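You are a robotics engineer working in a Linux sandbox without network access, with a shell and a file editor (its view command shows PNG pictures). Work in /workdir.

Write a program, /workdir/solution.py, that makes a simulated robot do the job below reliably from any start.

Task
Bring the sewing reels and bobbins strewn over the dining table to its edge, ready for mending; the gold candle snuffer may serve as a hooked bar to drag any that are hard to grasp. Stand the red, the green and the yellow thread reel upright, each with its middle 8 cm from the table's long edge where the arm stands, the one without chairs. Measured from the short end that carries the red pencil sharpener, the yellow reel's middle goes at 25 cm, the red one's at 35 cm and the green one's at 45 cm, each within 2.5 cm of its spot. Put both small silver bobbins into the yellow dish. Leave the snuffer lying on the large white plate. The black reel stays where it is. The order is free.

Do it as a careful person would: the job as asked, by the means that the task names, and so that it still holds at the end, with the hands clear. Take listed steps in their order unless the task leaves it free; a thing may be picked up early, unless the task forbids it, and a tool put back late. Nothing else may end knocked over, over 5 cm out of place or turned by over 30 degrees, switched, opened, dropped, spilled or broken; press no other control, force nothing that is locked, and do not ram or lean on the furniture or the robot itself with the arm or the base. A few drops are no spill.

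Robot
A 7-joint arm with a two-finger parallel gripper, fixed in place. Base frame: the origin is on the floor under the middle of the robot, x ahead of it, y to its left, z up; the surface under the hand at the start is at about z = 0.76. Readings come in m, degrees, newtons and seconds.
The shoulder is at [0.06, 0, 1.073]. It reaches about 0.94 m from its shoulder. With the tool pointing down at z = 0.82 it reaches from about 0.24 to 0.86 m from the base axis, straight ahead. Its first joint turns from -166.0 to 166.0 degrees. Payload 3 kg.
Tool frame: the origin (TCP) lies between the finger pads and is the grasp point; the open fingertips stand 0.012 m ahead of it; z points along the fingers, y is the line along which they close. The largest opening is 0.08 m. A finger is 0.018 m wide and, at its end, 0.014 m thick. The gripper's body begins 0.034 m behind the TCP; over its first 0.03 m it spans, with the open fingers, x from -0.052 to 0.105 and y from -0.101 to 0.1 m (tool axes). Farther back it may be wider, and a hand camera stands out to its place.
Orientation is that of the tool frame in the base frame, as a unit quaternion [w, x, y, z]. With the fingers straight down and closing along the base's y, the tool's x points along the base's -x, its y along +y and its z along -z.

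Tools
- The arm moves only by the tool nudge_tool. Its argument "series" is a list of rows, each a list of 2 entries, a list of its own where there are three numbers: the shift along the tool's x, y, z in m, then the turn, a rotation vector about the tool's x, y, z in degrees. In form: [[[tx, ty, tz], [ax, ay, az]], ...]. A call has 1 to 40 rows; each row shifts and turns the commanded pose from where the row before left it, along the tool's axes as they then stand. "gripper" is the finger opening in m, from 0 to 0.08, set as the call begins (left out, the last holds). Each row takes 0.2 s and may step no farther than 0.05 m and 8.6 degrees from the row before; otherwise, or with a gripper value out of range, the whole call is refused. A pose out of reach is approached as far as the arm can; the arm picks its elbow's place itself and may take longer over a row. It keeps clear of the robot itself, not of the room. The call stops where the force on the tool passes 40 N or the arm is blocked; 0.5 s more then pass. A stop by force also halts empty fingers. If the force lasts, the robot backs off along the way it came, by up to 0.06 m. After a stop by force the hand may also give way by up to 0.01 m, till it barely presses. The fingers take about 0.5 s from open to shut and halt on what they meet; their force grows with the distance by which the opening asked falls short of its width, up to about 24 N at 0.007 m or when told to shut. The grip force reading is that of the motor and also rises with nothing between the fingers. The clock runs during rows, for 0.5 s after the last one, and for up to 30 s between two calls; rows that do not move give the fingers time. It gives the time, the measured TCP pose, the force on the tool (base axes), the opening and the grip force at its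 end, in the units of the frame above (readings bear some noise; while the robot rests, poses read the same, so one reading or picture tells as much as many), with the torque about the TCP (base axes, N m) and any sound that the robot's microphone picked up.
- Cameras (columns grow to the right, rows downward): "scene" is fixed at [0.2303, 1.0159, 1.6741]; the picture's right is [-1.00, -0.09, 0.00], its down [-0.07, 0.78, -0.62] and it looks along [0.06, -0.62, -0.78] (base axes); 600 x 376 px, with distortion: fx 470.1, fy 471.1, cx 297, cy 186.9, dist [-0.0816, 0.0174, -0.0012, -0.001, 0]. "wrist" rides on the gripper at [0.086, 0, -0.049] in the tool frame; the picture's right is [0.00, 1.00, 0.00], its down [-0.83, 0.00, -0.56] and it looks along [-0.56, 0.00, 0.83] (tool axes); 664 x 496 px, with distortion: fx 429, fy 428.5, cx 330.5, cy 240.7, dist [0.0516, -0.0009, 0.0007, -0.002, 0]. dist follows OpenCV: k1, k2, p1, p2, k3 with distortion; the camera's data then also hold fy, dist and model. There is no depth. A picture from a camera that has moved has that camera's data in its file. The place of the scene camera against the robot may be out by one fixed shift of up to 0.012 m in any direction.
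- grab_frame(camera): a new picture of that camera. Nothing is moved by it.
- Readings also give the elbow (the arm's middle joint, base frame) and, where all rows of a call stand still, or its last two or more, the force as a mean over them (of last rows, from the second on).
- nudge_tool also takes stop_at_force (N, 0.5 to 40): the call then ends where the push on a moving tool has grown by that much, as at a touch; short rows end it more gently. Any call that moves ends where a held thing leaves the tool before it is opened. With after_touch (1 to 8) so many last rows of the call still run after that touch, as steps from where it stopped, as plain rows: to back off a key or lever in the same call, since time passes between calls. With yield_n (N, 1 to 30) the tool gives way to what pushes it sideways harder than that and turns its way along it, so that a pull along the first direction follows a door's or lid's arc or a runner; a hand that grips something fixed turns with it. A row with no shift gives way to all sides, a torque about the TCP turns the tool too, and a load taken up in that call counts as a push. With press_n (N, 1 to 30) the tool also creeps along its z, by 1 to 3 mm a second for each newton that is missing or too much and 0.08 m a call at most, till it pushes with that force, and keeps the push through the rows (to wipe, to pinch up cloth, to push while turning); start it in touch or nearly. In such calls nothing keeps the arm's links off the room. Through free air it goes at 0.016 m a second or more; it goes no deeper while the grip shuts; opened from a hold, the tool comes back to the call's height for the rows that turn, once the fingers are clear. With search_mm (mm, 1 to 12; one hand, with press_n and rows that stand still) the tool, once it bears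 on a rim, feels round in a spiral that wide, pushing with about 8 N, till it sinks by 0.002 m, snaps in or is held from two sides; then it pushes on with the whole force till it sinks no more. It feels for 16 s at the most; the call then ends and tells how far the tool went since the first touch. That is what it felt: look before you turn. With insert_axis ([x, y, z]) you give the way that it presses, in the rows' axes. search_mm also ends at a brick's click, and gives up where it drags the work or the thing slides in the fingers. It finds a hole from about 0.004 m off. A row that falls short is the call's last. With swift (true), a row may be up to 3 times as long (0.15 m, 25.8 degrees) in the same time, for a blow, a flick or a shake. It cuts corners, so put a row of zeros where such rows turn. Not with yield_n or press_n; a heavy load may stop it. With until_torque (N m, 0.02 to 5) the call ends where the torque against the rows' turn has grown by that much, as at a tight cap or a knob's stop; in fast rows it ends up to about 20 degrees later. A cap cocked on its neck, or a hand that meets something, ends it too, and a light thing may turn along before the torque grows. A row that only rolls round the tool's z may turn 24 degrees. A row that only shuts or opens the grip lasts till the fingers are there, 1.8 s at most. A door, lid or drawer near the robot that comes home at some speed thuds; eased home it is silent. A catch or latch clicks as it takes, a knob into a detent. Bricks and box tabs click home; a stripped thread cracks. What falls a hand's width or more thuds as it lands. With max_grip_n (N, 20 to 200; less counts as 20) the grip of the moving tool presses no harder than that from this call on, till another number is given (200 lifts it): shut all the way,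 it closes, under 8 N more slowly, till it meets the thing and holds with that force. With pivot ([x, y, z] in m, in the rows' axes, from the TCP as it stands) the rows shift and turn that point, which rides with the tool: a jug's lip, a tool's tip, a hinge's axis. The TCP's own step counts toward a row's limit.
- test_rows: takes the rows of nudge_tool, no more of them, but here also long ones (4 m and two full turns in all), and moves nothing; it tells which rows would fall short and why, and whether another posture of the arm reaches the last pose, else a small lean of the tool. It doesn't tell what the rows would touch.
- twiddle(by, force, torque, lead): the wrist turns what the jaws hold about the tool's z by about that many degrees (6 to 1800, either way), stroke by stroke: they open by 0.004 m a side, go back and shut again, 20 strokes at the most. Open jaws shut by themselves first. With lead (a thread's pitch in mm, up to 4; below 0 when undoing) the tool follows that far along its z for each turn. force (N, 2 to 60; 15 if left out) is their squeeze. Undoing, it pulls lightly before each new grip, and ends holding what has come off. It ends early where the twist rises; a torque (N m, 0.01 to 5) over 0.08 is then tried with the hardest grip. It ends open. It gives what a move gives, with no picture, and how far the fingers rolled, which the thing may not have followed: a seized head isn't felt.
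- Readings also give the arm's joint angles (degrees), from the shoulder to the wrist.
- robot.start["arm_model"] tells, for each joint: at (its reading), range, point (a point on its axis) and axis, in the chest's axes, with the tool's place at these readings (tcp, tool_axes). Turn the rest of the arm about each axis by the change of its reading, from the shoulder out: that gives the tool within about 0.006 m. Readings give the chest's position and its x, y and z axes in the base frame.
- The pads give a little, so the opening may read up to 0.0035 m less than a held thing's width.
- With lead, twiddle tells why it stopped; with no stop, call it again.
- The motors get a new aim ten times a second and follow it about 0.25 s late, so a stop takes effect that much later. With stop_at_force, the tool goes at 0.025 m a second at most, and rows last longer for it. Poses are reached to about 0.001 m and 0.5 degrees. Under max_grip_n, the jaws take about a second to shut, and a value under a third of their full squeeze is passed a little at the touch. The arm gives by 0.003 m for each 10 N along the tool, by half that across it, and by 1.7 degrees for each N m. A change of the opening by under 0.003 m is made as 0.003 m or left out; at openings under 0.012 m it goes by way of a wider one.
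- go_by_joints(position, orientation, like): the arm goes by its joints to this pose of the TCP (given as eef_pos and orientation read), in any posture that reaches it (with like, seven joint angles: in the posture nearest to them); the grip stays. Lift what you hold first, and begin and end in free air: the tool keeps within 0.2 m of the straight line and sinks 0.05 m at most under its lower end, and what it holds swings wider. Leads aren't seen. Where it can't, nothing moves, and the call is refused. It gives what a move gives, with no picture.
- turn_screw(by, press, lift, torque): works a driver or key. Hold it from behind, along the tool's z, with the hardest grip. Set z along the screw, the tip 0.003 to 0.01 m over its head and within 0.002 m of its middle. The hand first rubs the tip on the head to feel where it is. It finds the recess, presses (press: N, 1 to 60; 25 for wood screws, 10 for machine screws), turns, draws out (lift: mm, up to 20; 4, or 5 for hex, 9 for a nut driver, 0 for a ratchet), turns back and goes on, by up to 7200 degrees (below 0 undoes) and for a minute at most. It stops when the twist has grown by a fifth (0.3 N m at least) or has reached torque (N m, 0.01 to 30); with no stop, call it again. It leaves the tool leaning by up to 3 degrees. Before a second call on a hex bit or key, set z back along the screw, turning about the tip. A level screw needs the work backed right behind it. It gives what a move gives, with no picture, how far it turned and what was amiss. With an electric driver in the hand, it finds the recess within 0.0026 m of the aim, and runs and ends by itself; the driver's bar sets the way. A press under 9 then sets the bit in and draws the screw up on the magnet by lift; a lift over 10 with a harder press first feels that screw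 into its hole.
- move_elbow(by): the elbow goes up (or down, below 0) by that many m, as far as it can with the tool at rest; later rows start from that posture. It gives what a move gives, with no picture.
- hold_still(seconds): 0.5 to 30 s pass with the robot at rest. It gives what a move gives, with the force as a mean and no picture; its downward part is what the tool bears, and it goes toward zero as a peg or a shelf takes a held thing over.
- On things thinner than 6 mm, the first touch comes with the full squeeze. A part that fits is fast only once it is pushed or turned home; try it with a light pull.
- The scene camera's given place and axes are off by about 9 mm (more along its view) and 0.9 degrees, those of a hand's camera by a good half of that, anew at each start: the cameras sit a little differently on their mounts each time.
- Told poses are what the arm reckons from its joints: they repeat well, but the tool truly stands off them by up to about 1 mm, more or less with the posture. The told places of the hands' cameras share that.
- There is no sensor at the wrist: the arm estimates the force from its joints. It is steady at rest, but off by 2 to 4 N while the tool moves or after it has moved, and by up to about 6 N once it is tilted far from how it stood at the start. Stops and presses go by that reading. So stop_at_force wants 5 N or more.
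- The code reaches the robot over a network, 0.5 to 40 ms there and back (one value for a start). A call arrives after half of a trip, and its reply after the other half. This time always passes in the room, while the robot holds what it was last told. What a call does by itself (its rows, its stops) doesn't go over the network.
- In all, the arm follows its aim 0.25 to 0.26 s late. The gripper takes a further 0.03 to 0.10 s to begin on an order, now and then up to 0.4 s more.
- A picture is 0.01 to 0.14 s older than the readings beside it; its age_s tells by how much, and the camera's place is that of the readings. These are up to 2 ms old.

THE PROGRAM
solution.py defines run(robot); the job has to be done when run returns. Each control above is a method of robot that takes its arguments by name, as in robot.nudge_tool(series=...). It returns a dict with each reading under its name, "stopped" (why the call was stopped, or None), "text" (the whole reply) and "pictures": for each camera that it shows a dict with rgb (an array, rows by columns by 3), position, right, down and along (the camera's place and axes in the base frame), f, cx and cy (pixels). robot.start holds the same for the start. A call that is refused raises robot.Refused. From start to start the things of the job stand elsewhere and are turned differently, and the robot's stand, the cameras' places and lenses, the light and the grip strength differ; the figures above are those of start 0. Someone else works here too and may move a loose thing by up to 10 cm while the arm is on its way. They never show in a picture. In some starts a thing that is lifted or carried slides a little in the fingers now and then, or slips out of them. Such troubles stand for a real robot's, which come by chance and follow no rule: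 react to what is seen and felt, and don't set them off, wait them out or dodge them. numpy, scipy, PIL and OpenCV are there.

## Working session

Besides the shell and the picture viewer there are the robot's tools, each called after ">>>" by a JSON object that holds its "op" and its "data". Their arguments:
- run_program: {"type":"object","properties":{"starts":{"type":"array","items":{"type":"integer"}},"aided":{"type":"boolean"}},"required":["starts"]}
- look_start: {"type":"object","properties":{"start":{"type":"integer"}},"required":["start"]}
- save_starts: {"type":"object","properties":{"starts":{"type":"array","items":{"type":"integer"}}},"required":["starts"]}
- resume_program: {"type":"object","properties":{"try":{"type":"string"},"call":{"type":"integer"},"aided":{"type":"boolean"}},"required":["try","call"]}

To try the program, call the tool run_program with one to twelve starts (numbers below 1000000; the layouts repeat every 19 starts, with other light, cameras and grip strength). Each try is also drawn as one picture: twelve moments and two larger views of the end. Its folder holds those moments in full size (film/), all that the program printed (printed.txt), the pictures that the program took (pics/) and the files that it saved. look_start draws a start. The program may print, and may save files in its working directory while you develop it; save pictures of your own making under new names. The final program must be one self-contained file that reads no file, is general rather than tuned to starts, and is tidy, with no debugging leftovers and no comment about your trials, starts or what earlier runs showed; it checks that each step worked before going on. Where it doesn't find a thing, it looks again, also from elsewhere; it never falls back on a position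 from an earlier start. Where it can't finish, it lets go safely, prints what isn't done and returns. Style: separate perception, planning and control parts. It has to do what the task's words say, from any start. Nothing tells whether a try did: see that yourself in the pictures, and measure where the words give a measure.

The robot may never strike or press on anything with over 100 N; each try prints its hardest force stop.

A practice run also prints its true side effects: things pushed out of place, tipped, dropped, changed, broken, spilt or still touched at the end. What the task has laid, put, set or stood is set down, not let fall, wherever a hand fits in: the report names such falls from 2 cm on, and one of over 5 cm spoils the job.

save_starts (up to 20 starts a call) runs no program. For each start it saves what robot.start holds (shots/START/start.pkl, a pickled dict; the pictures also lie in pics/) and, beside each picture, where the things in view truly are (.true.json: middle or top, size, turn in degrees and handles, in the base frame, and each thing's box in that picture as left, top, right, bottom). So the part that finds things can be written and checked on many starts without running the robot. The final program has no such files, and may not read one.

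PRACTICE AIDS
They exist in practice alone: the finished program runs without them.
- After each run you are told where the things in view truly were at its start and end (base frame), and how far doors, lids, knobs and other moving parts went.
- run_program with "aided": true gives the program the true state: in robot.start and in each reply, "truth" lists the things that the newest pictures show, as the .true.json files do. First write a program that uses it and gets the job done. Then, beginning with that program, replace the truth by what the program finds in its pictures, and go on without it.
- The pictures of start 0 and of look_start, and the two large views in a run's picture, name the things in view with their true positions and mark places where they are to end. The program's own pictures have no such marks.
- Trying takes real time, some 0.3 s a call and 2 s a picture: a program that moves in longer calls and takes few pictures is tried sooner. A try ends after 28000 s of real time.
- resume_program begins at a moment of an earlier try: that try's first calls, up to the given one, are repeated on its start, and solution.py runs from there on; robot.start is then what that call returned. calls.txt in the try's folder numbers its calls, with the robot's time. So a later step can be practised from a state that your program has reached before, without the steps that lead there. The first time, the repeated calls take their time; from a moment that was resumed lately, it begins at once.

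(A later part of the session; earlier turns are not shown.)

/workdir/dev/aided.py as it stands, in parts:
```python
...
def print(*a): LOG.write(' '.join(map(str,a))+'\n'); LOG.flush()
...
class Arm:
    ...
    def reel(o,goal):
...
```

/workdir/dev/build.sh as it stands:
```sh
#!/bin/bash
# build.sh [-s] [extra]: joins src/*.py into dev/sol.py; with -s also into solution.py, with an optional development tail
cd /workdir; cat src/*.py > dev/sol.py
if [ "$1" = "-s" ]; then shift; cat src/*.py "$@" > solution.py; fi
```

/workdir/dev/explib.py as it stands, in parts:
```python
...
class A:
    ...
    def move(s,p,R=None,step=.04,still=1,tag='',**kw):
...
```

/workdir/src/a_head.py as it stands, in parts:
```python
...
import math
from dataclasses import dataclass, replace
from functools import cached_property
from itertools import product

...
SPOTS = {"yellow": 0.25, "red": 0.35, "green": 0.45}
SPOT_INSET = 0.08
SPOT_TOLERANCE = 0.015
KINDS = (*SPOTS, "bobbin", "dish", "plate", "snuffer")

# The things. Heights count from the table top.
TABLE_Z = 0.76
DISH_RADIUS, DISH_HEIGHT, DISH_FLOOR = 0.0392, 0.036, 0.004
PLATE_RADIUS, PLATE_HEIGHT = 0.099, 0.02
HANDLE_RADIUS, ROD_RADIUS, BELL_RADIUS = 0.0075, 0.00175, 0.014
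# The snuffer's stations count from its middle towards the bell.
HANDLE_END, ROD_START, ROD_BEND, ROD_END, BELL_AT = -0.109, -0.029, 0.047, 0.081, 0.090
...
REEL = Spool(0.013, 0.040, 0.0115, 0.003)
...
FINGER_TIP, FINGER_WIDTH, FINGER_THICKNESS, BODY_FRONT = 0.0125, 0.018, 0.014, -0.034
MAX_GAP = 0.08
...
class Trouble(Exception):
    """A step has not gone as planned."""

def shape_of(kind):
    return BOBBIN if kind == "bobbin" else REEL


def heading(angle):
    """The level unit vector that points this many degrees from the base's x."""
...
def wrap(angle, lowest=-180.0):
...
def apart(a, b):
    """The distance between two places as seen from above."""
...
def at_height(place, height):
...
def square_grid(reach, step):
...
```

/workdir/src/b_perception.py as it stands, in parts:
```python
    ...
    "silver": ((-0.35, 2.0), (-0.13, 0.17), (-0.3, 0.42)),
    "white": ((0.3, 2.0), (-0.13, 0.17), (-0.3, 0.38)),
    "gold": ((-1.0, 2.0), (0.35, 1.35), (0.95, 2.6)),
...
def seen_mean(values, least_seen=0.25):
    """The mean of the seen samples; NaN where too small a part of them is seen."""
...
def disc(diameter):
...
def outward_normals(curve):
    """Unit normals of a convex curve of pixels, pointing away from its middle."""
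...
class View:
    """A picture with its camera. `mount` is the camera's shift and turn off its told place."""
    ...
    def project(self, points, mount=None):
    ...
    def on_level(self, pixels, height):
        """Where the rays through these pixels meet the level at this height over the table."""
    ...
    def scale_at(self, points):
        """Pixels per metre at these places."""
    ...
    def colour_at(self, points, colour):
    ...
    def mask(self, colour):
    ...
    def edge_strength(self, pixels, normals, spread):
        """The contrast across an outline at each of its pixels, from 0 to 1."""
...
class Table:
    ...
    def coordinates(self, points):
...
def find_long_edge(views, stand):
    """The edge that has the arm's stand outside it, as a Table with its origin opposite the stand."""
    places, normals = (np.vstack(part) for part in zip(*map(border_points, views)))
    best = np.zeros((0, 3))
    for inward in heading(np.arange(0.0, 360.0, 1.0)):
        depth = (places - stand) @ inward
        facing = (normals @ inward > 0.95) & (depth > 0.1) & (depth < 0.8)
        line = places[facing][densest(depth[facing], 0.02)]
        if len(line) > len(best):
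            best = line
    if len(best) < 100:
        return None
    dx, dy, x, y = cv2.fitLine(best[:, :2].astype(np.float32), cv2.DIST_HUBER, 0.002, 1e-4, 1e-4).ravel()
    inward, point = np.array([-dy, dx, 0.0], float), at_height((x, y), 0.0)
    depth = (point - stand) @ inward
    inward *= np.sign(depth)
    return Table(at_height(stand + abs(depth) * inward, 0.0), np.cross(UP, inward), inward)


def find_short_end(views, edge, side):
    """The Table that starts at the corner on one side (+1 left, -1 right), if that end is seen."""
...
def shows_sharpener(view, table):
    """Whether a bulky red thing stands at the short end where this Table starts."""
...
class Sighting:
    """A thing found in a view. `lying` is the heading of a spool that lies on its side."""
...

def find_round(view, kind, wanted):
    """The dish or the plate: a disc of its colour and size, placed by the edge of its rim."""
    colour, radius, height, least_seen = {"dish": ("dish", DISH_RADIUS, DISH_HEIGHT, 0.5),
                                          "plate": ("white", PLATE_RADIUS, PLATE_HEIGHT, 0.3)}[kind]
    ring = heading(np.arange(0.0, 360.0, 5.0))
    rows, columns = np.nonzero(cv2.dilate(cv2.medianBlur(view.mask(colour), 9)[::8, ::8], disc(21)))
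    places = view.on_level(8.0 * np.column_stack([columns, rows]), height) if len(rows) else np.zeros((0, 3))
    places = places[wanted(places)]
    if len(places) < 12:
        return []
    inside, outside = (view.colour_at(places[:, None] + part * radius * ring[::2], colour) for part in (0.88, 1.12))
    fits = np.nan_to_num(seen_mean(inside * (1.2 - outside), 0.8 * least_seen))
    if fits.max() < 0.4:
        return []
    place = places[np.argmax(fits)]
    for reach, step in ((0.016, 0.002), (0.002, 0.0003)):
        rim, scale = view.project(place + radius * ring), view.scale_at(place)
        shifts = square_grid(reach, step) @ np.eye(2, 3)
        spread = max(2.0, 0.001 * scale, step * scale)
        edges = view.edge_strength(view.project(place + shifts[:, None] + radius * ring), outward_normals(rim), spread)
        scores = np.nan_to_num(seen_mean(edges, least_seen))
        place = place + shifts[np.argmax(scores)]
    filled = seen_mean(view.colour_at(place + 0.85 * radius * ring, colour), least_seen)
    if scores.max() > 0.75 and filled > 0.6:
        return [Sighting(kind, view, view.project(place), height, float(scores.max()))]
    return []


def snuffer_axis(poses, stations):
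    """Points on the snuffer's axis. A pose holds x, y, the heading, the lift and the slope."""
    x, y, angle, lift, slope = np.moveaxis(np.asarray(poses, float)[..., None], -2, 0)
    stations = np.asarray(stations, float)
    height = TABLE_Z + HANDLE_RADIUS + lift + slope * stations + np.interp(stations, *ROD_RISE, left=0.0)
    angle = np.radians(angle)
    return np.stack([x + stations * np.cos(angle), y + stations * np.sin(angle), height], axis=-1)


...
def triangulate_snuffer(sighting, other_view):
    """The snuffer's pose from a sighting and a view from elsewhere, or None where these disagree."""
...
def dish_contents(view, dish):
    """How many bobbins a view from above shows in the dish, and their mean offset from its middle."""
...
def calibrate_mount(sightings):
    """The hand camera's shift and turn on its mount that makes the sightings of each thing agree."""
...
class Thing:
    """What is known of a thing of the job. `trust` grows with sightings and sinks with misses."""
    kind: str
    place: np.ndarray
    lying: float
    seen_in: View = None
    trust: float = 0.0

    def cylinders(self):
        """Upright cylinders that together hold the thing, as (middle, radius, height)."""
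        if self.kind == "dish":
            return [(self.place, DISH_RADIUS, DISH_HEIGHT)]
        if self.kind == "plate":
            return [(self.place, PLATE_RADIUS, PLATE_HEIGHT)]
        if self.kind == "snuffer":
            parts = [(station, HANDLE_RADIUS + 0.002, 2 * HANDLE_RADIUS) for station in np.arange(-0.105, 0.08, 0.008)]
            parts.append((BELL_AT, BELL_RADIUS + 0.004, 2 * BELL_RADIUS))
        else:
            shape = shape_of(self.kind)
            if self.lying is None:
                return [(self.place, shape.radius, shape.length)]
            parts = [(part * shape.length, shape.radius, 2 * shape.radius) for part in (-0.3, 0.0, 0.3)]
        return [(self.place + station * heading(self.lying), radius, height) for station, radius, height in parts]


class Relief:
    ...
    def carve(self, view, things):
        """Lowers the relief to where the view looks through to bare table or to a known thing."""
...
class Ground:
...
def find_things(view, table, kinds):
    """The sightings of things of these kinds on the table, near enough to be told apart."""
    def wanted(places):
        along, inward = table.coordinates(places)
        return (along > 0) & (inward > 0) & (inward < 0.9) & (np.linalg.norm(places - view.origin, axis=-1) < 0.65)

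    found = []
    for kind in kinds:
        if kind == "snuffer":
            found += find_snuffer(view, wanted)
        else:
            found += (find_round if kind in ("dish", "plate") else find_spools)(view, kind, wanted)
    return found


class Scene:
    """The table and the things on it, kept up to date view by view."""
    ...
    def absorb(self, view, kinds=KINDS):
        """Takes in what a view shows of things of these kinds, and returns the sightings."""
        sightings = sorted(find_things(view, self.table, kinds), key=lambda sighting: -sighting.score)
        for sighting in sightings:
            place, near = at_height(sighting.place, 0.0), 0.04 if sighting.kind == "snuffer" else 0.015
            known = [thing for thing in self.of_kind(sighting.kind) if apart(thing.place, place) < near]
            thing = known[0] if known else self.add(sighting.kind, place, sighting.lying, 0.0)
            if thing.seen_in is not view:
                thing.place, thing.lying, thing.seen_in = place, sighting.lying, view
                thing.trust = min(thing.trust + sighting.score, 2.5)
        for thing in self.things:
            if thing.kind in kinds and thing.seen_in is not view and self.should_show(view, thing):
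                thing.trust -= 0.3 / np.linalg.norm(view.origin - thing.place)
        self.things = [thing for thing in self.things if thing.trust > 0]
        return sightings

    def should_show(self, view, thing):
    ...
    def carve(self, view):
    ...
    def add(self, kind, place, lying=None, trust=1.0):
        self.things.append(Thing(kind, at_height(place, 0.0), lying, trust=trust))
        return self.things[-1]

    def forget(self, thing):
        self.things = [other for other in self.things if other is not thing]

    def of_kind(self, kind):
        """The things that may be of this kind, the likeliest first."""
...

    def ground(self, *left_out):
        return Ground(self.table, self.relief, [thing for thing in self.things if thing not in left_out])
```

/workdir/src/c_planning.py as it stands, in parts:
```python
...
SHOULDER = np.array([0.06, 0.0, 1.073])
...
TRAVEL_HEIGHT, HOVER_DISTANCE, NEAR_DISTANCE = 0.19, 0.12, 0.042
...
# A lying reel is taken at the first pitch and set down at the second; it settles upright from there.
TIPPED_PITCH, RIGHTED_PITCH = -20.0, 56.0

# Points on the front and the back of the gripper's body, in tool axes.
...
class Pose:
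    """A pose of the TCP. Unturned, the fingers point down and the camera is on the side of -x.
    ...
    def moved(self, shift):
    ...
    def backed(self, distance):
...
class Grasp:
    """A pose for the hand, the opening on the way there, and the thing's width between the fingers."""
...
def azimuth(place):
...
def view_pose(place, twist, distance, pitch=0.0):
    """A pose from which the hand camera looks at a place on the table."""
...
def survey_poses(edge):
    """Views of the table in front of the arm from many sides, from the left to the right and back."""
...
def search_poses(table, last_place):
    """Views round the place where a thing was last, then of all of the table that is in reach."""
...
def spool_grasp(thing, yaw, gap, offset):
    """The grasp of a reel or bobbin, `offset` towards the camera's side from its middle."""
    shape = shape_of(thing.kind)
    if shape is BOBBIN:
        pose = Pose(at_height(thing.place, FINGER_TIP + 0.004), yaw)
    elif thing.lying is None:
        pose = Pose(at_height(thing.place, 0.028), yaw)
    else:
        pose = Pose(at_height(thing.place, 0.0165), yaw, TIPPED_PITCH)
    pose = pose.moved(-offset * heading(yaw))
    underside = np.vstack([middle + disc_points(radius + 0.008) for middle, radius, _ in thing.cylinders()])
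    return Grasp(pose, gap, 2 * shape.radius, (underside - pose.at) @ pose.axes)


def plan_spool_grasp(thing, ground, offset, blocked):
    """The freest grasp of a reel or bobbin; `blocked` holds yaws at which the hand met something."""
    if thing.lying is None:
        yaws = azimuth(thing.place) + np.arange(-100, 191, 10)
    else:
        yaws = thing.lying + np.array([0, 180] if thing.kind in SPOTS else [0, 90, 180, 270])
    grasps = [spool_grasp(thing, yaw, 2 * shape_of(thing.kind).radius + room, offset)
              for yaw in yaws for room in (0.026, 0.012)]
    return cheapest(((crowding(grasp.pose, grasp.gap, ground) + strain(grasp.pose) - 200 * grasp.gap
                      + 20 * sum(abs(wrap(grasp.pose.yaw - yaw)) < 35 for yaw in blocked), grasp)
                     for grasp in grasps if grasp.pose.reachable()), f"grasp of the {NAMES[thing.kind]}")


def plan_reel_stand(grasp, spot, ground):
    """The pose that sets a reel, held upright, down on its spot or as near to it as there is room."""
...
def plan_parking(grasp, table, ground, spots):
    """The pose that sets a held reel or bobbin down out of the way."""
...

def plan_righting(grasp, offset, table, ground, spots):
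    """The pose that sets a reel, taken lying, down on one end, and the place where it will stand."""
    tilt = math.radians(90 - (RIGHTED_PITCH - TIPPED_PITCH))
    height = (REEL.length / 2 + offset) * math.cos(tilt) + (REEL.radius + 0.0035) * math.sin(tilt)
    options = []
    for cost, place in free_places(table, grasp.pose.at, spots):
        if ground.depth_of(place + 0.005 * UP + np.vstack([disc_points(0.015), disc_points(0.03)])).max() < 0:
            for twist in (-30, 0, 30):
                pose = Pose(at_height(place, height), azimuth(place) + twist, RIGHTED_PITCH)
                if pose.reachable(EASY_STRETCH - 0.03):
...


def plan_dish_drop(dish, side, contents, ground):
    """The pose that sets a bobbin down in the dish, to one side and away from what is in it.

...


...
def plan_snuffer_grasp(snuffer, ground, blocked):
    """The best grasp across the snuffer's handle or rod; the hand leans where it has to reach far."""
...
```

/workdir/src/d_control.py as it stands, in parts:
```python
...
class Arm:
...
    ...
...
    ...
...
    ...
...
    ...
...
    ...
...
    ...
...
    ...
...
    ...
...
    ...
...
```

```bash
    lengths = np.concatenate([[0.0], np.cumsum(np.linalg.norm(np.diff(places, axis=0), axis=1) + 1e-6)])
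    first, last = (np.array([pose.twist + azimuth(pose.at), pose.pitch, pose.roll]) for pose in (start, goal))
    count = math.ceil(max(lengths[-1] / step, np.abs(last - first).sum() / 7))
    return [Pose(np.array([np.interp(part * lengths[-1], lengths, axis) for axis in np.transpose(places)]),
                 *(first + part * (last - first))) for part in np.arange(1, count + 1) / count]


def plan_carry(start, goal, grasp, ground):
    """The way for a held thing, over the table and clear of what stands on it, to above its goal."""
    across = unit(np.cross(UP, goal.at - start.at))
    load = np.vstack([grasp.underside, finger_points(grasp.width, 0.008), BODY + [0.0, 0.0, -0.015]])
    options = []
    for aside in np.arange(-0.2, 0.21, 0.05):
        places = np.array([start.at, (start.at + goal.at) / 2 + aside * across, goal.at])
        places[:, 2] = start.at[2]
        path = sweep(places, start, goal, 0.01)
        rise = max(max(ground.depth_of(pose.points(load)).max() for pose in path) + CARRY_CLEARANCE,
                   goal.at[2] + 0.015 - start.at[2], 0.0)
        places += min(rise, 0.12) * UP
        path = sweep(places, start, goal)
        overhang = max(0.06 - ground.table.coordinates(places[1])[1], 0.0)
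        if all(pose.reachable(FULL_STRETCH + 0.002) for pose in path):
            options.append((rise + 0.08 * abs(aside) + overhang, [replace(start, at=places[0])] + path))
    return cheapest(options, "way to carry it")

E
cat > src/d_control.py <<'E'

# ======================================================================================
# Control
# ======================================================================================

class Arm:
    """Moves the arm and the fingers, and raises Trouble where a move does not end as it should."""

    def __init__(self, robot):
        self.robot, self.reading = robot, robot.start
        self.pose = self.measured()
        self.holding = False

    @property
    def gap(self):
        return self.reading["finger_gap"]

    def measured(self):
        w, x, y, z = self.reading["orientation"]
        return Pose.of(self.reading["eef_pos"], Rotation.from_quat([x, y, z, w]).as_matrix())

    def view(self, mount):
        return View(self.robot.grab_frame(camera="wrist")["pictures"]["wrist"], mount, self.gap)

    def call(self, control, goal, **arguments):
        """Runs one control of the robot. Tells whether it was stopped by a touch that was felt for."""
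        try:
            self.reading = getattr(self.robot, control)(**arguments)
        except self.robot.Refused as refusal:
            raise Trouble(f"a move was refused: {refusal}") from refusal
        stopped, reached = self.reading["stopped"], self.measured()
        turned = Rotation.from_matrix(reached.axes.T @ goal.axes).magnitude()
        arrived = not stopped and np.linalg.norm(reached.at - goal.at) < 0.005 and turned < math.radians(3)
        self.pose = goal if arrived else reached
        if self.holding and (self.gap < 0.001 or "left the tool" in (stopped or "")):
            self.holding = False
            raise Trouble("it slipped out of the fingers")
        if not arrived and not (stopped and "stop_at_force" in arguments):
            raise Trouble(stopped or "the arm fell short of its goal")
        return not arrived

    def follow(self, path, **options):
        for first in range(0, len(path), 40):
            part = path[first:first + 40]
            rows = [[((pose.at - before.at) @ before.axes).tolist(),
                     Rotation.from_matrix(before.axes.T @ pose.axes).as_rotvec(degrees=True).tolist()]
                    for before, pose in zip([self.pose] + part, part)]
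            if self.call("nudge_tool", part[-1], series=rows, **options):
                return True
        return False

    def move_straight(self, goal, step=0.03, **options):
        return self.follow(sweep(np.array([self.pose.at, goal.at]), self.pose, goal, step), **options)

    def feel_towards(self, goal, slack):
        """Moves gently until a firm touch. Tells whether the hand came within `slack` of the goal."""
        for _ in range(3):
            self.move_straight(goal, 0.005, stop_at_force=6)
            if np.linalg.norm(self.pose.at - goal.at) < slack:
                return True
        return False

    def rise(self):
        """Draws the hand back along the fingers and up to where it may travel."""
        if self.pose.at[2] < TABLE_Z + 0.07:
            self.move_straight(self.pose.backed(0.045), 0.02)
        if self.pose.at[2] < TABLE_Z + TRAVEL_HEIGHT - 0.005:
            self.move_straight(within_reach(self.pose.at_least(TRAVEL_HEIGHT)), 0.04)

    def travel(self, goal):
        """Takes the empty hand to a pose, by a way above all that stands on the table."""
        self.rise()
        above = goal if goal.at[2] > TABLE_Z + TRAVEL_HEIGHT - 0.001 else within_reach(goal.at_least(TRAVEL_HEIGHT))
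        x, y, z, w = Rotation.from_matrix(above.axes).as_quat().tolist()
        self.call("go_by_joints", above, position=above.at.tolist(), orientation=[w, x, y, z],
                  like=[float(angle) for angle in above.posture()])
        if above is not goal:
            self.move_straight(goal)

    def carry(self, path):
        """Lifts the held thing and takes it along a path, keeping the elbow up on the way."""
        self.move_straight(path[0], 0.015)
        for first in range(1, len(path), 14):
            self.follow(path[first:first + 14])
            if abs(self.reading["joint angles"][2]) > 25:
                self.call("move_elbow", self.pose, by=0.2)

    def open(self, gap):
        self.holding = False
        if abs(self.gap - gap) > 0.002:
            self.follow([self.pose] * 3, gripper=float(gap))

    def grip(self, width):
        """Shuts the fingers and checks that a thing of this width is between them."""
        self.follow([self.pose] * 3, gripper=0.0)
        if not max(width - 0.006, 0.001) < self.gap < width + 0.003:
            raise Trouble("the fingers did not close on it")
        self.holding = True

    def set_down(self, goal, press, slack):
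        """Lowers the held thing to a pose and feels on for its support, by `press` at most."""
        self.move_straight(goal.moved(min(0.018, self.pose.at[2] - goal.at[2]) * UP), 0.015)
        if not self.feel_towards(goal.moved(-press * UP), press + slack):
            self.move_straight(self.pose.moved(0.02 * UP), 0.01)
            raise Trouble("something is in the way under it")

E
cat > src/e_job.py <<'E'

# ======================================================================================
# The job
# ======================================================================================

class Job:
    """Each part of the job looks whether it is done, and acts until it is."""
    ATTEMPTS = 6

    def __init__(self, robot):
        self.arm, self.start = Arm(robot), robot.start
        self.mount = np.zeros(6)
        self.scene = self.grasp = None
        self.last_places = {}
        self.handled = False

    def do(self):
        """Works through the parts until a whole round finds nothing to move; returns what isn't done."""
        self.survey()
        parts = {"put both bobbins into the dish": self.gather_bobbins,
                 "stand the reels on their spots": self.stand_reels,
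                 "lay the snuffer on the plate": self.lay_snuffer}
        undone = {}
        for _ in range(4):
            self.handled = False
            undone = {name: self.pursue(part) for name, part in parts.items()}
            if not self.handled:
                break
        return [f"{name} ({reason})" for name, reason in undone.items() if reason]

    def pursue(self, part):
        """Repeats a part until it finds itself done. Returns the reason where that doesn't come about."""
        reason = None
        for _ in range(self.ATTEMPTS + len(SPOTS)):
            try:
                if part():
                    return None
                reason = "it did not stay as it was put"
            except NotFound as trouble:
                self.let_go()
                return str(trouble)
            except Trouble as trouble:
                reason = str(trouble)
                self.let_go()
        return reason

    def let_go(self):
        """Sets down whatever is held on a free place, and takes the hand clear."""
        if self.arm.holding:
            with suppress(Trouble):
                ground = self.scene.ground()
                goal = plan_parking(self.grasp, self.scene.table, ground, self.spots.values())
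                self.arm.carry(plan_carry(self.arm.pose, goal, self.grasp, ground))
        if self.arm.holding:
            with suppress(Trouble):
                self.arm.feel_towards(replace(self.arm.pose, at=at_height(self.arm.pose.at, FINGER_TIP)), 0.002)
        with suppress(Trouble):
            if self.arm.gap > 0.001 and self.arm.pose.at[2] < TABLE_Z + 0.07:
                self.arm.open(min(self.arm.gap + 0.01, MAX_GAP))
            self.arm.rise()

    # Looking

    def survey(self):
        """Finds the table, learns how the hand camera sits, and maps what is on the table."""
        edge = self.find_edge()
        views = self.views_from(survey_poses(edge))
        table = self.find_corner(views, find_long_edge(views, SHOULDER) or edge)
        kinds = [kind for kind in KINDS if kind != "snuffer"]
        self.mount[:] = calibrate_mount([sighting for view in views for sighting in find_things(view, table, kinds)
                                         if sighting.lying is None])
        # From outside the table its side shows under the edge, so the views from inside count.
        edge = find_long_edge([view for view in views if table.coordinates(view.origin)[1] > 0.02], SHOULDER) or edge
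        table = find_short_end(views, edge, -np.sign(table.along @ edge.along)) or table
        self.scene = Scene(table)
        for view in views:
            self.scene.absorb(view)
        for view in views:
            self.scene.carve(view)

    def views_from(self, poses):
        views = []
        for pose in poses:
            with suppress(Trouble):
                self.arm.travel(pose)
                views.append(self.arm.view(self.mount))
        return views

    def find_edge(self):
        """The table's long edge, roughly, from the first pictures or else from a look around."""
        views = [View(self.start["pictures"]["scene"]), View(self.start["pictures"]["wrist"], gap=self.arm.gap)]
        self.arm.open(MAX_GAP)
        ahead = azimuth(self.arm.pose.at)
        for swing in (0, -35, 35, -70, None):
            edge = find_long_edge(views, SHOULDER)
            if edge and (swing != 0 or abs(wrap(bearing(edge.inward) - ahead)) < 60):
                return edge
            if swing is not None:
                views += self.views_from([view_pose(SHOULDER + 0.45 * heading(ahead + swing), 0, 0.45)])
        raise NotFound("the table's edge was not found")

    def find_corner(self, views, edge):
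        """The Table that starts at the end with the pencil sharpener. Adds the views it takes."""
        for twist, side in product((0, 40), (-1, 1)):
            if not find_short_end(views, edge, side):
                views += self.views_from([view_pose(edge.place(side * 0.85, 0.15), side * twist, 0.45, -10)])
            table = find_short_end(views, edge, side)
            if table:
                views += self.views_from([view_pose(table.place(0.05, 0.55), 15 + side * twist, 0.45, -12)])
                if any(shows_sharpener(view, table) for view in views):
                    return table
        raise NotFound("the table's end with the pencil sharpener was not found")

    @property
    def spots(self):
        return {colour: self.scene.table.place(along, SPOT_INSET) for colour, along in SPOTS.items()}

    def look(self, pose=None, kinds=KINDS):
        """Takes a view, from a pose or from where the hand is, into the scene."""
        if pose:
            self.arm.travel(pose)
        view = self.arm.view(self.mount)
        self.sightings = self.scene.absorb(view, kinds)
        self.scene.carve(view)
        return view

    def find(self, kind):
        """The likeliest thing of a kind; where none is known, it is searched for."""
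        last_place = self.last_places.get(kind, self.spots["green"])
        poses = iter(search_poses(self.scene.table, last_place))
        while not self.scene.of_kind(kind):
            pose = next(poses, None)
            if pose is None:
                raise NotFound(f"the {NAMES[kind]} was not found")
            with suppress(Trouble):
                self.arm.rise()
                self.arm.open(MAX_GAP)
                self.look(pose)
        thing = self.scene.of_kind(kind)[0]
        self.last_places[kind] = thing.place
        return thing

    def inspect(self, kind, twist=0, distance=0.27, pitch=0.0):
        """A thing of a kind, freshly seen from near by."""
        for _ in range(self.ATTEMPTS):
            thing = self.find(kind)
            self.arm.rise()
            self.arm.open(MAX_GAP)
            view = self.look(view_pose(thing.place, twist, distance, pitch))
            seen = [other for other in self.scene.of_kind(kind) if other.seen_in is view]
            if thing not in seen:
                self.scene.forget(thing)
            if seen:
                return seen[0]
        raise Trouble(f"the {NAMES[kind]} could not be made out")

    # Handling

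    def take(self, thing, grasp, still_there):
        """Closes in on a grasp and grips. Returns False, hand empty, if the thing moves meanwhile."""
        self.arm.move_straight(grasp.pose.backed(NEAR_DISTANCE))
        if not still_there(self.look()):
            self.arm.move_straight(grasp.pose.backed(HOVER_DISTANCE))
            return False
        self.handled, self.grasp = True, grasp
        if not self.arm.feel_towards(grasp.pose, 0.003):
            self.blocked.append(grasp.pose)
            self.arm.move_straight(grasp.pose.backed(HOVER_DISTANCE))
            return False
        self.scene.forget(thing)
        self.arm.grip(grasp.width)
        return True

    def pick_spool(self, kind, offset=0.0):
        """Grips a reel or bobbin where it is now, and returns it."""
        self.blocked = []
        for _ in range(2 * self.ATTEMPTS):
            thing = self.find(kind)
            planned = replace(thing)
            shift = RIGHTING_OFFSET if kind in SPOTS and thing.lying is not None else offset
            grasp = plan_spool_grasp(thing, self.scene.ground(thing), shift, [pose.yaw for pose in self.blocked])
            self.arm.travel(grasp.pose.backed(HOVER_DISTANCE))
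            self.arm.open(grasp.gap)
            if self.look() is not thing.seen_in:
                self.scene.forget(thing)
            elif thing.is_as(planned, 0.008):
                planned = replace(thing)
                grasp = spool_grasp(thing, grasp.pose.yaw, grasp.gap, shift)
                if self.take(thing, grasp, lambda view: thing.seen_in is view and thing.is_as(planned, 0.004)):
                    return thing
        raise Trouble(f"the {NAMES[kind]} could not be grasped")

    def bring_over(self, kind, held_kind, plan_goal):
        """Carries the held thing over the dish or the plate, following it if that is moved."""
        target = self.scene.of_kind(kind)[0]
        for _ in range(self.ATTEMPTS):
            place, goal = target.place, plan_goal(target, self.scene.ground(target))
            self.arm.carry(plan_carry(self.arm.pose, goal, self.grasp, self.scene.ground()))
            view = self.look(kinds=[other for other in KINDS if other != held_kind])
            known = self.scene.of_kind(kind)
            target = next((thing for thing in known if thing.seen_in is view), known[0] if known else None)
            if target is None or (kind == "dish" and target.seen_in is not view):
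                break
            if apart(target.place, place) < 0.006:
                return goal.moved(target.place - place)
        raise Trouble(f"the {NAMES[kind]} is not where it was")

    # The parts

    def gather_bobbins(self):
        dish = self.inspect("dish", distance=0.22, pitch=25.0)
        count, contents = dish_contents(dish.seen_in, dish.place)
        if count == 2:
            return True
        side = -1 if count else 1
        self.pick_spool("bobbin", side * 0.004)
        goal = self.bring_over("dish", "bobbin", lambda thing, ground: plan_dish_drop(thing, side, contents, ground))
        self.arm.set_down(goal, 0.0, 0.012)
        self.arm.open(self.arm.gap + 0.0057)
        self.arm.rise()
        return False

    def stand_reels(self):
        spots = self.spots
        view = self.look(view_pose(spots["red"], 0, 0.3))
        reels = {colour: self.find(colour) for colour in SPOTS}
        waiting = [reel for colour, reel in reels.items() if reel.seen_in is not view or reel.lying is not None
                   or apart(reel.place, spots[colour]) > SPOT_TOLERANCE]
        if not waiting:
            return True

        def room_on_spot(reel):
            return min(apart(spots[reel.kind], other.place) for other in reels.values() if other is not reel)

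        colour = max(waiting, key=room_on_spot).kind
        reel = self.pick_spool(colour)
        ground, table = self.scene.ground(), self.scene.table
        if reel.lying is not None:
            goal = plan_righting(self.grasp, RIGHTING_OFFSET, table, ground, spots.values())
        elif room_on_spot(reel) < 0.035:
            goal = plan_parking(self.grasp, table, ground, spots.values())
        else:
            goal = plan_reel_stand(self.grasp, spots[colour], ground)
        self.arm.carry(plan_carry(self.arm.pose, goal, self.grasp, ground))
        self.arm.set_down(goal, 0.008, 0.016)
        self.arm.open(self.grasp.width + 0.016)
        self.scene.add(colour, goal.at)
        self.arm.rise()
        return False

    def locate_snuffer(self):
        """The snuffer and its pose in space, once two views from different sides agree on it."""
        for twist in (35, 50, 20, 65, 35, 50):
            other_view = self.inspect("snuffer", twist).seen_in
            thing = self.inspect("snuffer", -twist)
            pose = triangulate_snuffer(thing.sighting, other_view)
            if pose is not None:
                return thing, pose
        raise Trouble("the snuffer could not be made out")

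    def lay_snuffer(self):
        plate = self.inspect("plate", distance=0.33)
        self.blocked = []
        for _ in range(self.ATTEMPTS):
            thing, pose = self.locate_snuffer()
            if apart(pose, plate.place) < 0.05 and apart(snuffer_axis(pose, [BELL_AT])[0], plate.place) < PLATE_RADIUS:
                return True
            grasp = plan_snuffer_grasp(pose, self.scene.ground(*self.scene.of_kind("snuffer")), self.blocked)
            self.arm.travel(grasp.pose.backed(HOVER_DISTANCE))
            self.arm.open(grasp.gap)
            still_there = partial(shows_snuffer_at, pose=pose, station=grasp.station)
            if still_there(self.look()) and self.take(thing, grasp, still_there):
                break
        else:
            raise Trouble("the snuffer could not be grasped")
        for other in self.scene.of_kind("snuffer"):
            self.scene.forget(other)
        goal = self.bring_over("plate", "snuffer", partial(plan_snuffer_rest, grasp, pose))
        # Pressing on the end of the handle would lever the bell up over the plate's rim.
        self.arm.set_down(goal, 0.002 if grasp.station < -0.06 else 0.01, 0.02)
        self.arm.open(grasp.gap)
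        self.arm.rise()
        return False


def run(robot):
    job = Job(robot)
    try:
        undone = job.do()
    except Trouble as trouble:
        undone = [f"the whole job ({trouble})"]
    job.let_go()
    for part in undone:
        print("Not done:", part)
    if not undone:
        print("Done: the reels stand on their spots, the bobbins are in the dish, the snuffer is on the plate.")
E
```

```text
(no output)
```

```bash
cd /workdir && python3 - <<'E'
s=open('src/a_head.py').read()
s=s.replace("from dataclasses import dataclass, replace\nfrom functools import cached_property\n","from contextlib import suppress\nfrom dataclasses import dataclass, replace\nfrom functools import cached_property, partial\n")
s=s.replace('KINDS = (*SPOTS, "bobbin", "dish", "plate", "snuffer")\n','KINDS = (*SPOTS, "bobbin", "dish", "plate", "snuffer")\nNAMES = {kind: f"{kind} reel" if kind in SPOTS else kind for kind in KINDS}\n')
s=s.replace('''def shape_of(''','''class NotFound(Trouble):
    """A thing is not to be seen from anywhere."""


def shape_of(''')
s=s.replace('''PLATE_RADIUS, PLATE_HEIGHT = 0.099, 0.02
''','''PLATE_RADIUS, PLATE_HEIGHT = 0.099, 0.02
VESSELS = {"dish": (DISH_RADIUS, DISH_HEIGHT), "plate": (PLATE_RADIUS, PLATE_HEIGHT)}
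''')
open('src/a_head.py','w').write(s)

s=open('src/b_perception.py').read()
s=s.replace('    "white": ((0.3','    "plate": ((0.3')
a=s.index("def find_round("); b=s.index("def snuffer_axis(")
s=s[:a]+'''def vessel_fill(view, kind, place):
    """The part of the dish's or plate's wall that shows its colour, if it stands at this place."""
    radius, height = VESSELS[kind]
    wall = at_height(place, height) + 0.85 * radius * heading(np.arange(0.0, 360.0, 5.0))
    return np.nan_to_num(seen_mean(view.colour_at(wall, kind)))


def find_vessel(view, kind, wanted):
    """The dish or the plate: a disc of its colour and size, placed by the edge of its rim."""
    (radius, height), least_seen = VESSELS[kind], 0.5 if kind == "dish" else 0.3
    ring = heading(np.arange(0.0, 360.0, 5.0))
    rows, columns = np.nonzero(cv2.dilate(cv2.medianBlur(view.mask(kind), 9)[::8, ::8], disc(21)))
    places = view.on_level(8.0 * np.column_stack([columns, rows]), height) if len(rows) else np.zeros((0, 3))
    places = places[wanted(places)]
    if not len(places):
        return []
    inside, outside = (view.colour_at(places[:, None] + part * radius * ring[::2], kind) for part in (0.88, 1.12))
    fits = np.nan_to_num(seen_mean(inside * (1.2 - outside), 0.8 * least_seen))
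    if fits.max() < 0.4:
        return []
    place = places[np.argmax(fits)]
    for reach, step in ((0.016, 0.002), (0.002, 0.0003)):
        rim, scale = view.project(place + radius * ring), view.scale_at(place)
        shifts = square_grid(reach, step) @ np.eye(2, 3)
        spread = max(2.0, 0.001 * scale, step * scale)
        edges = view.edge_strength(view.project(place + shifts[:, None] + radius * ring), outward_normals(rim), spread)
        scores = np.nan_to_num(seen_mean(edges, least_seen))
        place = place + shifts[np.argmax(scores)]
    if scores.max() > 0.75 and vessel_fill(view, kind, place) > 0.6:
        return [Sighting(kind, view, view.project(place), height, float(scores.max()))]
    return []


'''+s[b:]
s=s.replace('(find_round if kind in ("dish", "plate") else find_spools)','(find_vessel if kind in VESSELS else find_spools)')
s=s.replace('''    seen_in: View = None
    trust: float = 0.0

''','''    trust: float
    sighting: Sighting = None

    def seen_in(self, view):
        return self.sighting is not None and self.sighting.view is view

    def is_as(self, earlier, tolerance):
        """Whether the thing still stands or lies as it did."""
        if self.lying is None or earlier.lying is None:
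            return self.lying is earlier.lying and apart(self.place, earlier.place) < tolerance
        return apart(self.place, earlier.place) < tolerance and abs(wrap(2 * (self.lying - earlier.lying))) < 24

''')
s=s.replace('''        if self.kind == "dish":
            return [(self.place, DISH_RADIUS, DISH_HEIGHT)]
        if self.kind == "plate":
            return [(self.place, PLATE_RADIUS, PLATE_HEIGHT)]
''','''        if self.kind in VESSELS:
            return [(self.place, *VESSELS[self.kind])]
''')
s=s.replace('''of these kinds, and returns the sightings."""
        sightings = sorted(find_things(view, self.table, kinds), key=lambda sighting: -sighting.score)
        for sighting in sightings:''','''of these kinds."""
        for sighting in sorted(find_things(view, self.table, kinds), key=lambda sighting: -sighting.score):''')
s=s.replace('''            if thing.seen_in is not view:
                thing.place, thing.lying, thing.seen_in = place, sighting.lying, view''','''            if not thing.seen_in(view):
                thing.place, thing.lying, thing.sighting = place, sighting.lying, sighting''')
s=s.replace("thing.seen_in is not view and self","not thing.seen_in(view) and self").replace("        return sightings\n","")
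s=s.replace("lying, trust=trust))","lying, trust))")
s=s.replace('''    def ground(self''','''    def seen_in(self, view, kind):
        return next((thing for thing in self.of_kind(kind) if thing.seen_in(view)), None)

    def ground(self''')
open('src/b_perception.py','w').write(s)

s=open('src/c_planning.py').read()
s=s.replace("TIPPED_PITCH, RIGHTED_PITCH = -20.0, 56.0\n","TIPPED_PITCH, RIGHTED_PITCH, RIGHTING_OFFSET = -20.0, 56.0, 0.011\n")
s=s.replace('''        pose = Pose(at_height(thing.place, 0.0165), yaw, TIPPED_PITCH)
''','''        pose, offset = Pose(at_height(thing.place, 0.0165), yaw, TIPPED_PITCH), RIGHTING_OFFSET
''')
s=s.replace("def plan_righting(grasp, offset, table,","def plan_righting(grasp, table,").replace("(REEL.length / 2 + offset)","(REEL.length / 2 + RIGHTING_OFFSET)")
s=s.replace('down on one end, and the place where it will stand."""','down on one end."""')
s=s.replace('"""The freest grasp of a reel or bobbin; `blocked` holds yaws at which the hand met something."""','"""The freest grasp of a reel or bobbin; `blocked` holds poses in which the hand met something."""')
s=s.replace("abs(wrap(grasp.pose.yaw - yaw)) < 35 for yaw in blocked","abs(wrap(grasp.pose.yaw - pose.yaw)) < 35 for pose in blocked")
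open('src/c_planning.py','w').write(s)

s=open('src/d_control.py').read()
s=s.replace("        self.holding = False\n\n    @property","        self.shut = self.holding = False\n\n    @property")
s=s.replace('''(self.gap < 0.001 or "left the tool" in (stopped or "")):''','''self.gap < 0.001:''')
s=s.replace('''        self.holding = False
        if abs(self.gap - gap) > 0.002:''','''        self.shut = self.holding = False
        if abs(self.gap - gap) > 0.002:''')
s=s.replace('''        self.follow([self.pose] * 3, gripper=0.0)
''','''        self.shut = True
        self.follow([self.pose] * 3, gripper=0.0)
''')
open('src/d_control.py','w').write(s)
E
cat > src/e_job.py <<'E'

# ======================================================================================
# The job
# ======================================================================================

class Job:
    """Each part of the job looks whether it is done, and takes one step towards that if it isn't."""
    ROUNDS, STEPS, ATTEMPTS = 4, 10, 8

    def __init__(self, robot):
        self.arm, self.first_pictures = Arm(robot), robot.start["pictures"]
        self.mount = np.zeros(6)
        self.scene = self.spots = self.grasp = None
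        self.last_places, self.blocked = {}, []
        self.handled = False

    def do(self):
        """Goes through the parts until a whole round finds nothing to move. Returns what isn't done."""
        self.survey()
        parts = {"both bobbins in the dish": self.gather_bobbins,
                 "the three reels on their spots": self.stand_reels,
                 "the snuffer on the plate": self.lay_snuffer}
        for _ in range(self.ROUNDS):
            self.handled = False
            reasons = {name: self.pursue(part) for name, part in parts.items()}
            if not self.handled:
                break
        return [f"{name} ({reason})" for name, reason in reasons.items() if reason]

    def pursue(self, part):
        """Repeats a part until it finds itself done. Returns the reason where that doesn't come about."""
        reason = "it does not stay as it is put"
        for _ in range(self.STEPS):
            try:
                if part():
                    return None
            except NotFound as trouble:
                return str(trouble)
            except Trouble as trouble:
                reason = str(trouble)
                self.let_go()
                with suppress(Trouble):
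                    self.look(view_pose(self.arm.pose.at, 0, 0.33))
        return reason

    def let_go(self):
        """Sets down whatever is held, on a free place if it can, and takes the hand clear."""
        if self.arm.holding:
            with suppress(Trouble):
                ground = self.scene.ground()
                goal = plan_parking(self.grasp, self.scene.table, ground, self.spots.values())
                self.arm.carry(plan_carry(self.arm.pose, goal, self.grasp, ground))
        if self.arm.holding:
            with suppress(Trouble):
                self.arm.feel_towards(replace(self.arm.pose, at=at_height(self.arm.pose.at, FINGER_TIP)), 0.002)
        with suppress(Trouble):
            if self.arm.shut and self.arm.gap > 0.001:
                self.arm.open(min(self.arm.gap + 0.01, MAX_GAP))
            self.arm.rise()

    # Looking

    def survey(self):
        """Finds the table, learns how the hand camera sits, and maps what is on the table."""
        edge = self.find_edge()
        views = self.views_from(survey_poses(edge))
        table = self.find_corner(views, find_long_edge(views, SHOULDER) or edge)
        kinds = [kind for kind in KINDS if kind != "snuffer"]
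        self.mount[:] = calibrate_mount([sighting for view in views for sighting in find_things(view, table, kinds)
                                         if sighting.lying is None])
        # From outside the table its side shows under the edge, so only views from inside count.
        edge = find_long_edge([view for view in views if table.coordinates(view.origin)[1] > 0.02], SHOULDER)
        table = (edge and find_short_end(views, edge, -np.sign(table.along @ edge.along))) or table
        self.spots = {colour: table.place(along, SPOT_INSET) for colour, along in SPOTS.items()}
        self.scene = Scene(table)
        for view in views:
            self.scene.absorb(view)
        for view in views:
            self.scene.carve(view)

    def view_from(self, pose):
        self.arm.rise()
        self.arm.open(MAX_GAP)
        self.arm.travel(pose)
        return self.arm.view(self.mount)

    def views_from(self, poses):
        views = []
        for pose in poses:
            with suppress(Trouble):
                views.append(self.view_from(pose))
        return views

    def find_edge(self):
        """The table's long edge, roughly, from the first pictures or else from a look around."""
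        views = [View(self.first_pictures["scene"]), View(self.first_pictures["wrist"], gap=self.arm.gap)]
        if edge := find_long_edge(views, SHOULDER):
            return edge
        around = SHOULDER + 0.45 * heading(azimuth(self.arm.pose.at) + np.array([35, 0, -35, -70]))
        if edge := find_long_edge(views + self.views_from(view_pose(place, 0, 0.45) for place in around), SHOULDER):
            return edge
        raise NotFound("the table's edge was not found")

    def find_corner(self, views, edge):
        """The Table that starts at the end with the pencil sharpener. Adds the views that it takes."""
        for twist, side in product((0, 40), (-1, 1)):
            if not find_short_end(views, edge, side):
                views += self.views_from([view_pose(edge.place(side * 0.85, 0.15), side * twist, 0.45, -10)])
            if table := find_short_end(views, edge, side):
                views += self.views_from([view_pose(table.place(0.05, 0.55), 15 + side * twist, 0.45, -12)])
                if any(shows_sharpener(view, table) for view in views):
                    return table
        raise NotFound("the table's end with the pencil sharpener was not found")

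    def look(self, pose=None, kinds=KINDS):
        """Takes a view, from a pose or from where the hand is, into the scene."""
        view = self.view_from(pose) if pose else self.arm.view(self.mount)
        self.scene.absorb(view, kinds)
        self.scene.carve(view)
        return view

    def find(self, kind):
        """The likeliest thing of a kind; where none is known, it is searched for."""
        if not self.scene.of_kind(kind):
            for pose in search_poses(self.scene.table, self.last_places.get(kind, self.spots["green"])):
                with suppress(Trouble):
                    self.look(pose)
                if self.scene.of_kind(kind):
                    break
            else:
                raise NotFound(f"the {NAMES[kind]} was not found")
        thing = self.scene.of_kind(kind)[0]
        self.last_places[kind] = thing.place
        return thing

    def inspect(self, kind, twist=0, distance=0.27, pitch=0.0):
        """A thing of a kind, freshly seen from near by."""
        for attempt in range(self.ATTEMPTS):
            thing = self.find(kind)
            view = self.look(view_pose(thing.place, twist + (0, 45, -45, 90)[attempt % 4], distance, pitch))
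            if not thing.seen_in(view):
                self.scene.forget(thing)
            if seen := self.scene.seen_in(view, kind):
                return seen
        raise Trouble(f"the {NAMES[kind]} could not be made out")

    def locate_snuffer(self):
        """The snuffer and its pose in space, once two views from different sides agree on it."""
        for twist in (35, 50, 20, 65):
            other_view = self.inspect("snuffer", twist).sighting.view
            thing = self.inspect("snuffer", -twist)
            pose = triangulate_snuffer(thing.sighting, other_view)
            if pose is not None:
                return thing, pose
        raise Trouble("the snuffer could not be made out")

    # Handling

    def hover(self, grasp):
        self.arm.travel(grasp.pose.backed(HOVER_DISTANCE))
        self.arm.open(grasp.gap)
        return self.look()

    def take(self, thing, grasp, still_there):
        """Closes in on a grasp and grips. Returns False where the thing moves or the hand is blocked."""
        self.arm.move_straight(grasp.pose.backed(NEAR_DISTANCE))
        if still_there(self.look()):
            self.handled = True
            if self.arm.feel_towards(grasp.pose, 0.003):
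                self.grasp, self.blocked = grasp, []
                self.scene.forget(thing)
                self.arm.grip(grasp.width)
                return True
            self.blocked.append(grasp.pose)
        self.arm.move_straight(grasp.pose.backed(HOVER_DISTANCE))
        return False

    def pick_spool(self, kind, offset=0.0):
        """Grips a reel or bobbin where it is now, and returns it."""
        for _ in range(self.ATTEMPTS):
            thing = self.inspect(kind)
            planned, grasp = replace(thing), plan_spool_grasp(thing, self.scene.ground(thing), offset, self.blocked)
            if thing.seen_in(self.hover(grasp)) and thing.is_as(planned, 0.006):
                planned, grasp = replace(thing), spool_grasp(thing, grasp.pose.yaw, grasp.gap, offset)
                if self.take(thing, grasp, lambda view: thing.seen_in(view) and thing.is_as(planned, 0.004)):
                    return thing
        raise Trouble(f"the {NAMES[kind]} could not be grasped")

    def pick_snuffer(self, thing, pose):
        """Grips the snuffer if it still lies in this pose, and tells whether it did."""
        others = self.scene.of_kind("snuffer")
        grasp = plan_snuffer_grasp(pose, self.scene.ground(*others), self.blocked)
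        still_there = partial(shows_snuffer_at, pose=pose, station=grasp.station)
        if not (still_there(self.hover(grasp)) and self.take(thing, grasp, still_there)):
            return False
        self.scene.forget(*self.scene.of_kind("snuffer"))
        return True

    def bring_over(self, vessel, held_kind, plan_goal):
        """Carries the held thing over the dish or the plate, following that if it is moved."""
        for _ in range(self.ATTEMPTS):
            place, goal = vessel.place, plan_goal(vessel, self.scene.ground(vessel))
            self.arm.carry(plan_carry(self.arm.pose, goal, self.grasp, self.scene.ground()))
            view = self.look(kinds=[kind for kind in KINDS if kind != held_kind])
            seen = self.scene.seen_in(view, vessel.kind)
            if seen and seen is not vessel:
                self.scene.forget(vessel)
            elif not seen and vessel_fill(view, vessel.kind, place) < 0.55:
                break
            vessel = seen or vessel
            if apart(vessel.place, place) < 0.006:
                return goal.moved(vessel.place - place)
        raise Trouble(f"the {vessel.kind} is not where it was")

    def release(self, gap):
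        self.arm.open(gap)
        self.arm.rise()

    # The parts

    def gather_bobbins(self):
        dish = self.inspect("dish", distance=0.22, pitch=25.0)
        count, contents = dish_contents(dish.sighting.view, dish.place)
        if count == 2:
            return True
        side = -1 if count else 1
        self.pick_spool("bobbin", side * 0.004)
        goal = self.bring_over(dish, "bobbin", partial(plan_dish_drop, side, contents))
        self.arm.set_down(goal, 0.0, 0.012)
        self.release(self.arm.gap + 0.0057)
        return False

    def stand_reels(self):
        def in_place(reel):
            return reel.lying is None and apart(reel.place, self.spots[reel.kind]) < SPOT_TOLERANCE

        def room_on_spot(colour):
            return min(apart(self.spots[colour], reel.place) for reel in reels if reel.kind != colour)

        reels = [self.find(colour) for colour in SPOTS]
        waiting = [reel.kind for reel in reels if not in_place(reel)]
        if not waiting:
            return all(in_place(self.inspect(colour)) for colour in SPOTS)
        colour = max(waiting, key=room_on_spot)
        lying = self.pick_spool(colour).lying is not None
        ground = self.scene.ground()
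        if lying or room_on_spot(colour) < 0.035:
            goal = (plan_righting if lying else plan_parking)(self.grasp, self.scene.table, ground, self.spots.values())
        else:
            goal = plan_reel_stand(self.grasp, self.spots[colour], ground)
        self.arm.carry(plan_carry(self.arm.pose, goal, self.grasp, ground))
        self.arm.set_down(goal, 0.008, 0.016)
        self.scene.add(colour, goal.at)
        self.release(self.grasp.width + 0.016)
        self.inspect(colour)
        return False

    def lay_snuffer(self):
        plate = self.inspect("plate", distance=0.33)
        thing, pose = self.locate_snuffer()
        bell = snuffer_axis(pose, [BELL_AT])[0]
        if apart(pose, plate.place) < 0.05 and apart(bell, plate.place) < PLATE_RADIUS - BELL_RADIUS:
            return True
        if self.pick_snuffer(thing, pose):
            goal = self.bring_over(plate, "snuffer", partial(plan_snuffer_rest, self.grasp, pose))
            # Pressing on the end of the handle would lever the bell up over the plate's rim.
            self.arm.set_down(goal, 0.002 if self.grasp.station < -0.06 else 0.01, 0.02)
            self.last_places["snuffer"] = goal.at
            self.release(self.grasp.gap)
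        return False


def run(robot):
    job = Job(robot)
    try:
        undone = job.do()
    except Trouble as trouble:
        undone = [f"the whole job ({trouble})"]
    job.let_go()
    for part in undone:
        print("Not done:", part)
    if not undone:
        print("Done: the reels stand on their spots, the bobbins are in the dish, the snuffer is on the plate.")
E
python3 - <<'E'
s=open('/workdir/src/b_perception.py').read()
s=s.replace('''    def forget(self, thing):
        self.things = [other for other in self.things if other is not thing]''','''    def forget(self, *things):
        self.things = [thing for thing in self.things if thing not in things]''')
s=s.replace("    places, normals = (np.vstack(part) for part in zip(*map(border_points, views)))\n    best","    if not views:\n        return None\n    places, normals = (np.vstack(part) for part in zip(*map(border_points, views)))\n    best")
open('/workdir/src/b_perception.py','w').write(s)
s=open('/workdir/src/c_planning.py').read()
s=s.replace("def plan_dish_drop(dish, side, contents, ground):","def plan_dish_drop(side, contents, dish, ground):")
open('/workdir/src/c_planning.py','w').write(s)
E
cat > dev/tail.py <<'E'


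# ---- development only ----
import pickle, time, traceback
np.set_printoptions(suppress=True, precision=3, linewidth=200)
_F = open('dbg.txt', 'w'); _PICS = []; _JOB = []
def _log(*a):
    t = _JOB[0].arm.reading['time_s'] if _JOB else 0
    _F.write('%6.1f ' % t + ' '.join(map(str, a)) + '\n'); _F.flush()
def _fmt(x):
    if isinstance(x, Pose): return 'Pose(%s yaw%.0f tw%.0f p%.0f r%.0f st%.3f)' % (x.at, x.yaw, x.twist, x.pitch, x.roll, x.stretch)
    if isinstance(x, Grasp): return 'Grasp(%s gap%.3f s%.3f)' % (_fmt(x.pose), x.gap, x.station)
    if isinstance(x, Thing): return '%s%s%s/%.1f' % (x.kind, x.place[:2], '' if x.lying is None else '@%.0f' % x.lying, x.trust)
    if isinstance(x, list) and x and isinstance(x[0], Pose): return 'path%d z%.3f mid%s' % (len(x), x[0].at[2], x[len(x) // 2].at)
    if isinstance(x, tuple): return ' '.join(map(_fmt, x))
    return str(x)
def _wrap(name):
    f = globals()[name]
    def g(*a, **k):
        t = time.process_time(); r = f(*a, **k); _log('  ', name, _fmt(r), '%.1fs' % (time.process_time() - t)); return r
    globals()[name] = g
for _n in ['plan_spool_grasp', 'plan_reel_stand', 'plan_parking', 'plan_righting', 'plan_dish_drop', 'plan_snuffer_grasp', 'plan_snuffer_rest', 'plan_carry', 'calibrate_mount', 'dish_contents', 'triangulate_snuffer', 'shows_snuffer_at']: _wrap(_n)
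def _init(self, *a):
    Exception.__init__(self, *a); _log('TROUBLE', *a, _JOB[0].arm.reading['eef_pos'], _JOB[0].arm.reading['joint angles'], _JOB[0].arm.gap, [f.name for f in traceback.extract_stack()[-7:-1]])
Trouble.__init__ = _init
def _view(self, mount):
    p = dict(self.robot.grab_frame(camera='wrist')['pictures']['wrist']); v = View(p, mount, self.gap); v.n = len(_PICS)
    p['rgb'] = cv2.imencode('.png', p['rgb'])[1]; p.update(gap=self.gap, tag='/'.join(f.name for f in traceback.extract_stack()[-6:-1]), t=self.reading['time_s'], tcp=self.pose.at); _PICS.append(p)
    return v
Arm.view = _view
_absorb = Scene.absorb
def _abs(self, view, kinds=KINDS):
    _absorb(self, view, kinds)
    _log('pic', view.n, traceback.extract_stack()[-3].name, ' '.join(_fmt(t) + '(%.2f)' % t.sighting.score for t in self.things if t.seen_in(view)))
Scene.absorb = _abs
_call = Arm.call
def _c(self, control, goal, **k):
    r = _call(self, control, goal, **k)
    if r or control == 'move_elbow' or 'stop_at_force' in k or k.get('gripper') == 0 or abs(self.reading['joint angles'][2]) > 25:
        _log('     ', control, 'touch' if r else '', 'z%.4f goal%.4f' % (self.reading['eef_pos'][2], goal.at[2]), 'gap', self.gap, 'j3', self.reading['joint angles'][2])
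    return r
Arm.call = _c
_jinit = Job.__init__
def _ji(self, robot): _jinit(self, robot); _JOB.append(self)
Job.__init__ = _ji
_run = run
def run(robot):
    try: _run(robot)
    except Exception: _log(traceback.format_exc()); raise
    finally:
        j = _JOB[0]; pickle.dump(_PICS, open('log.pkl', 'wb'))
        if j.scene:
            _log('table', j.scene.table, 'spots', j.spots); _log('end', *map(_fmt, j.scene.things), 'pics', len(_PICS))
            pickle.dump(dict(mount=j.mount, table=vars(j.scene.table), heights=j.scene.relief.heights), open('state.pkl', 'wb'))
E
dev/build.sh -s dev/tail.py; python3 -m pyflakes dev/sol.py 2>/dev/null; python3 -c "
import sys; sys.path.insert(0,'dev'); import sol; print(sys.version)"; sed -i 's/find_round/find_vessel/g' dev/t_*.py; wc -l dev/sol.py
```

```text
3.13.15 (main, Aug  5 2026, 12:25:43) [GCC 15.3.0]
1473 dev/sol.py
```

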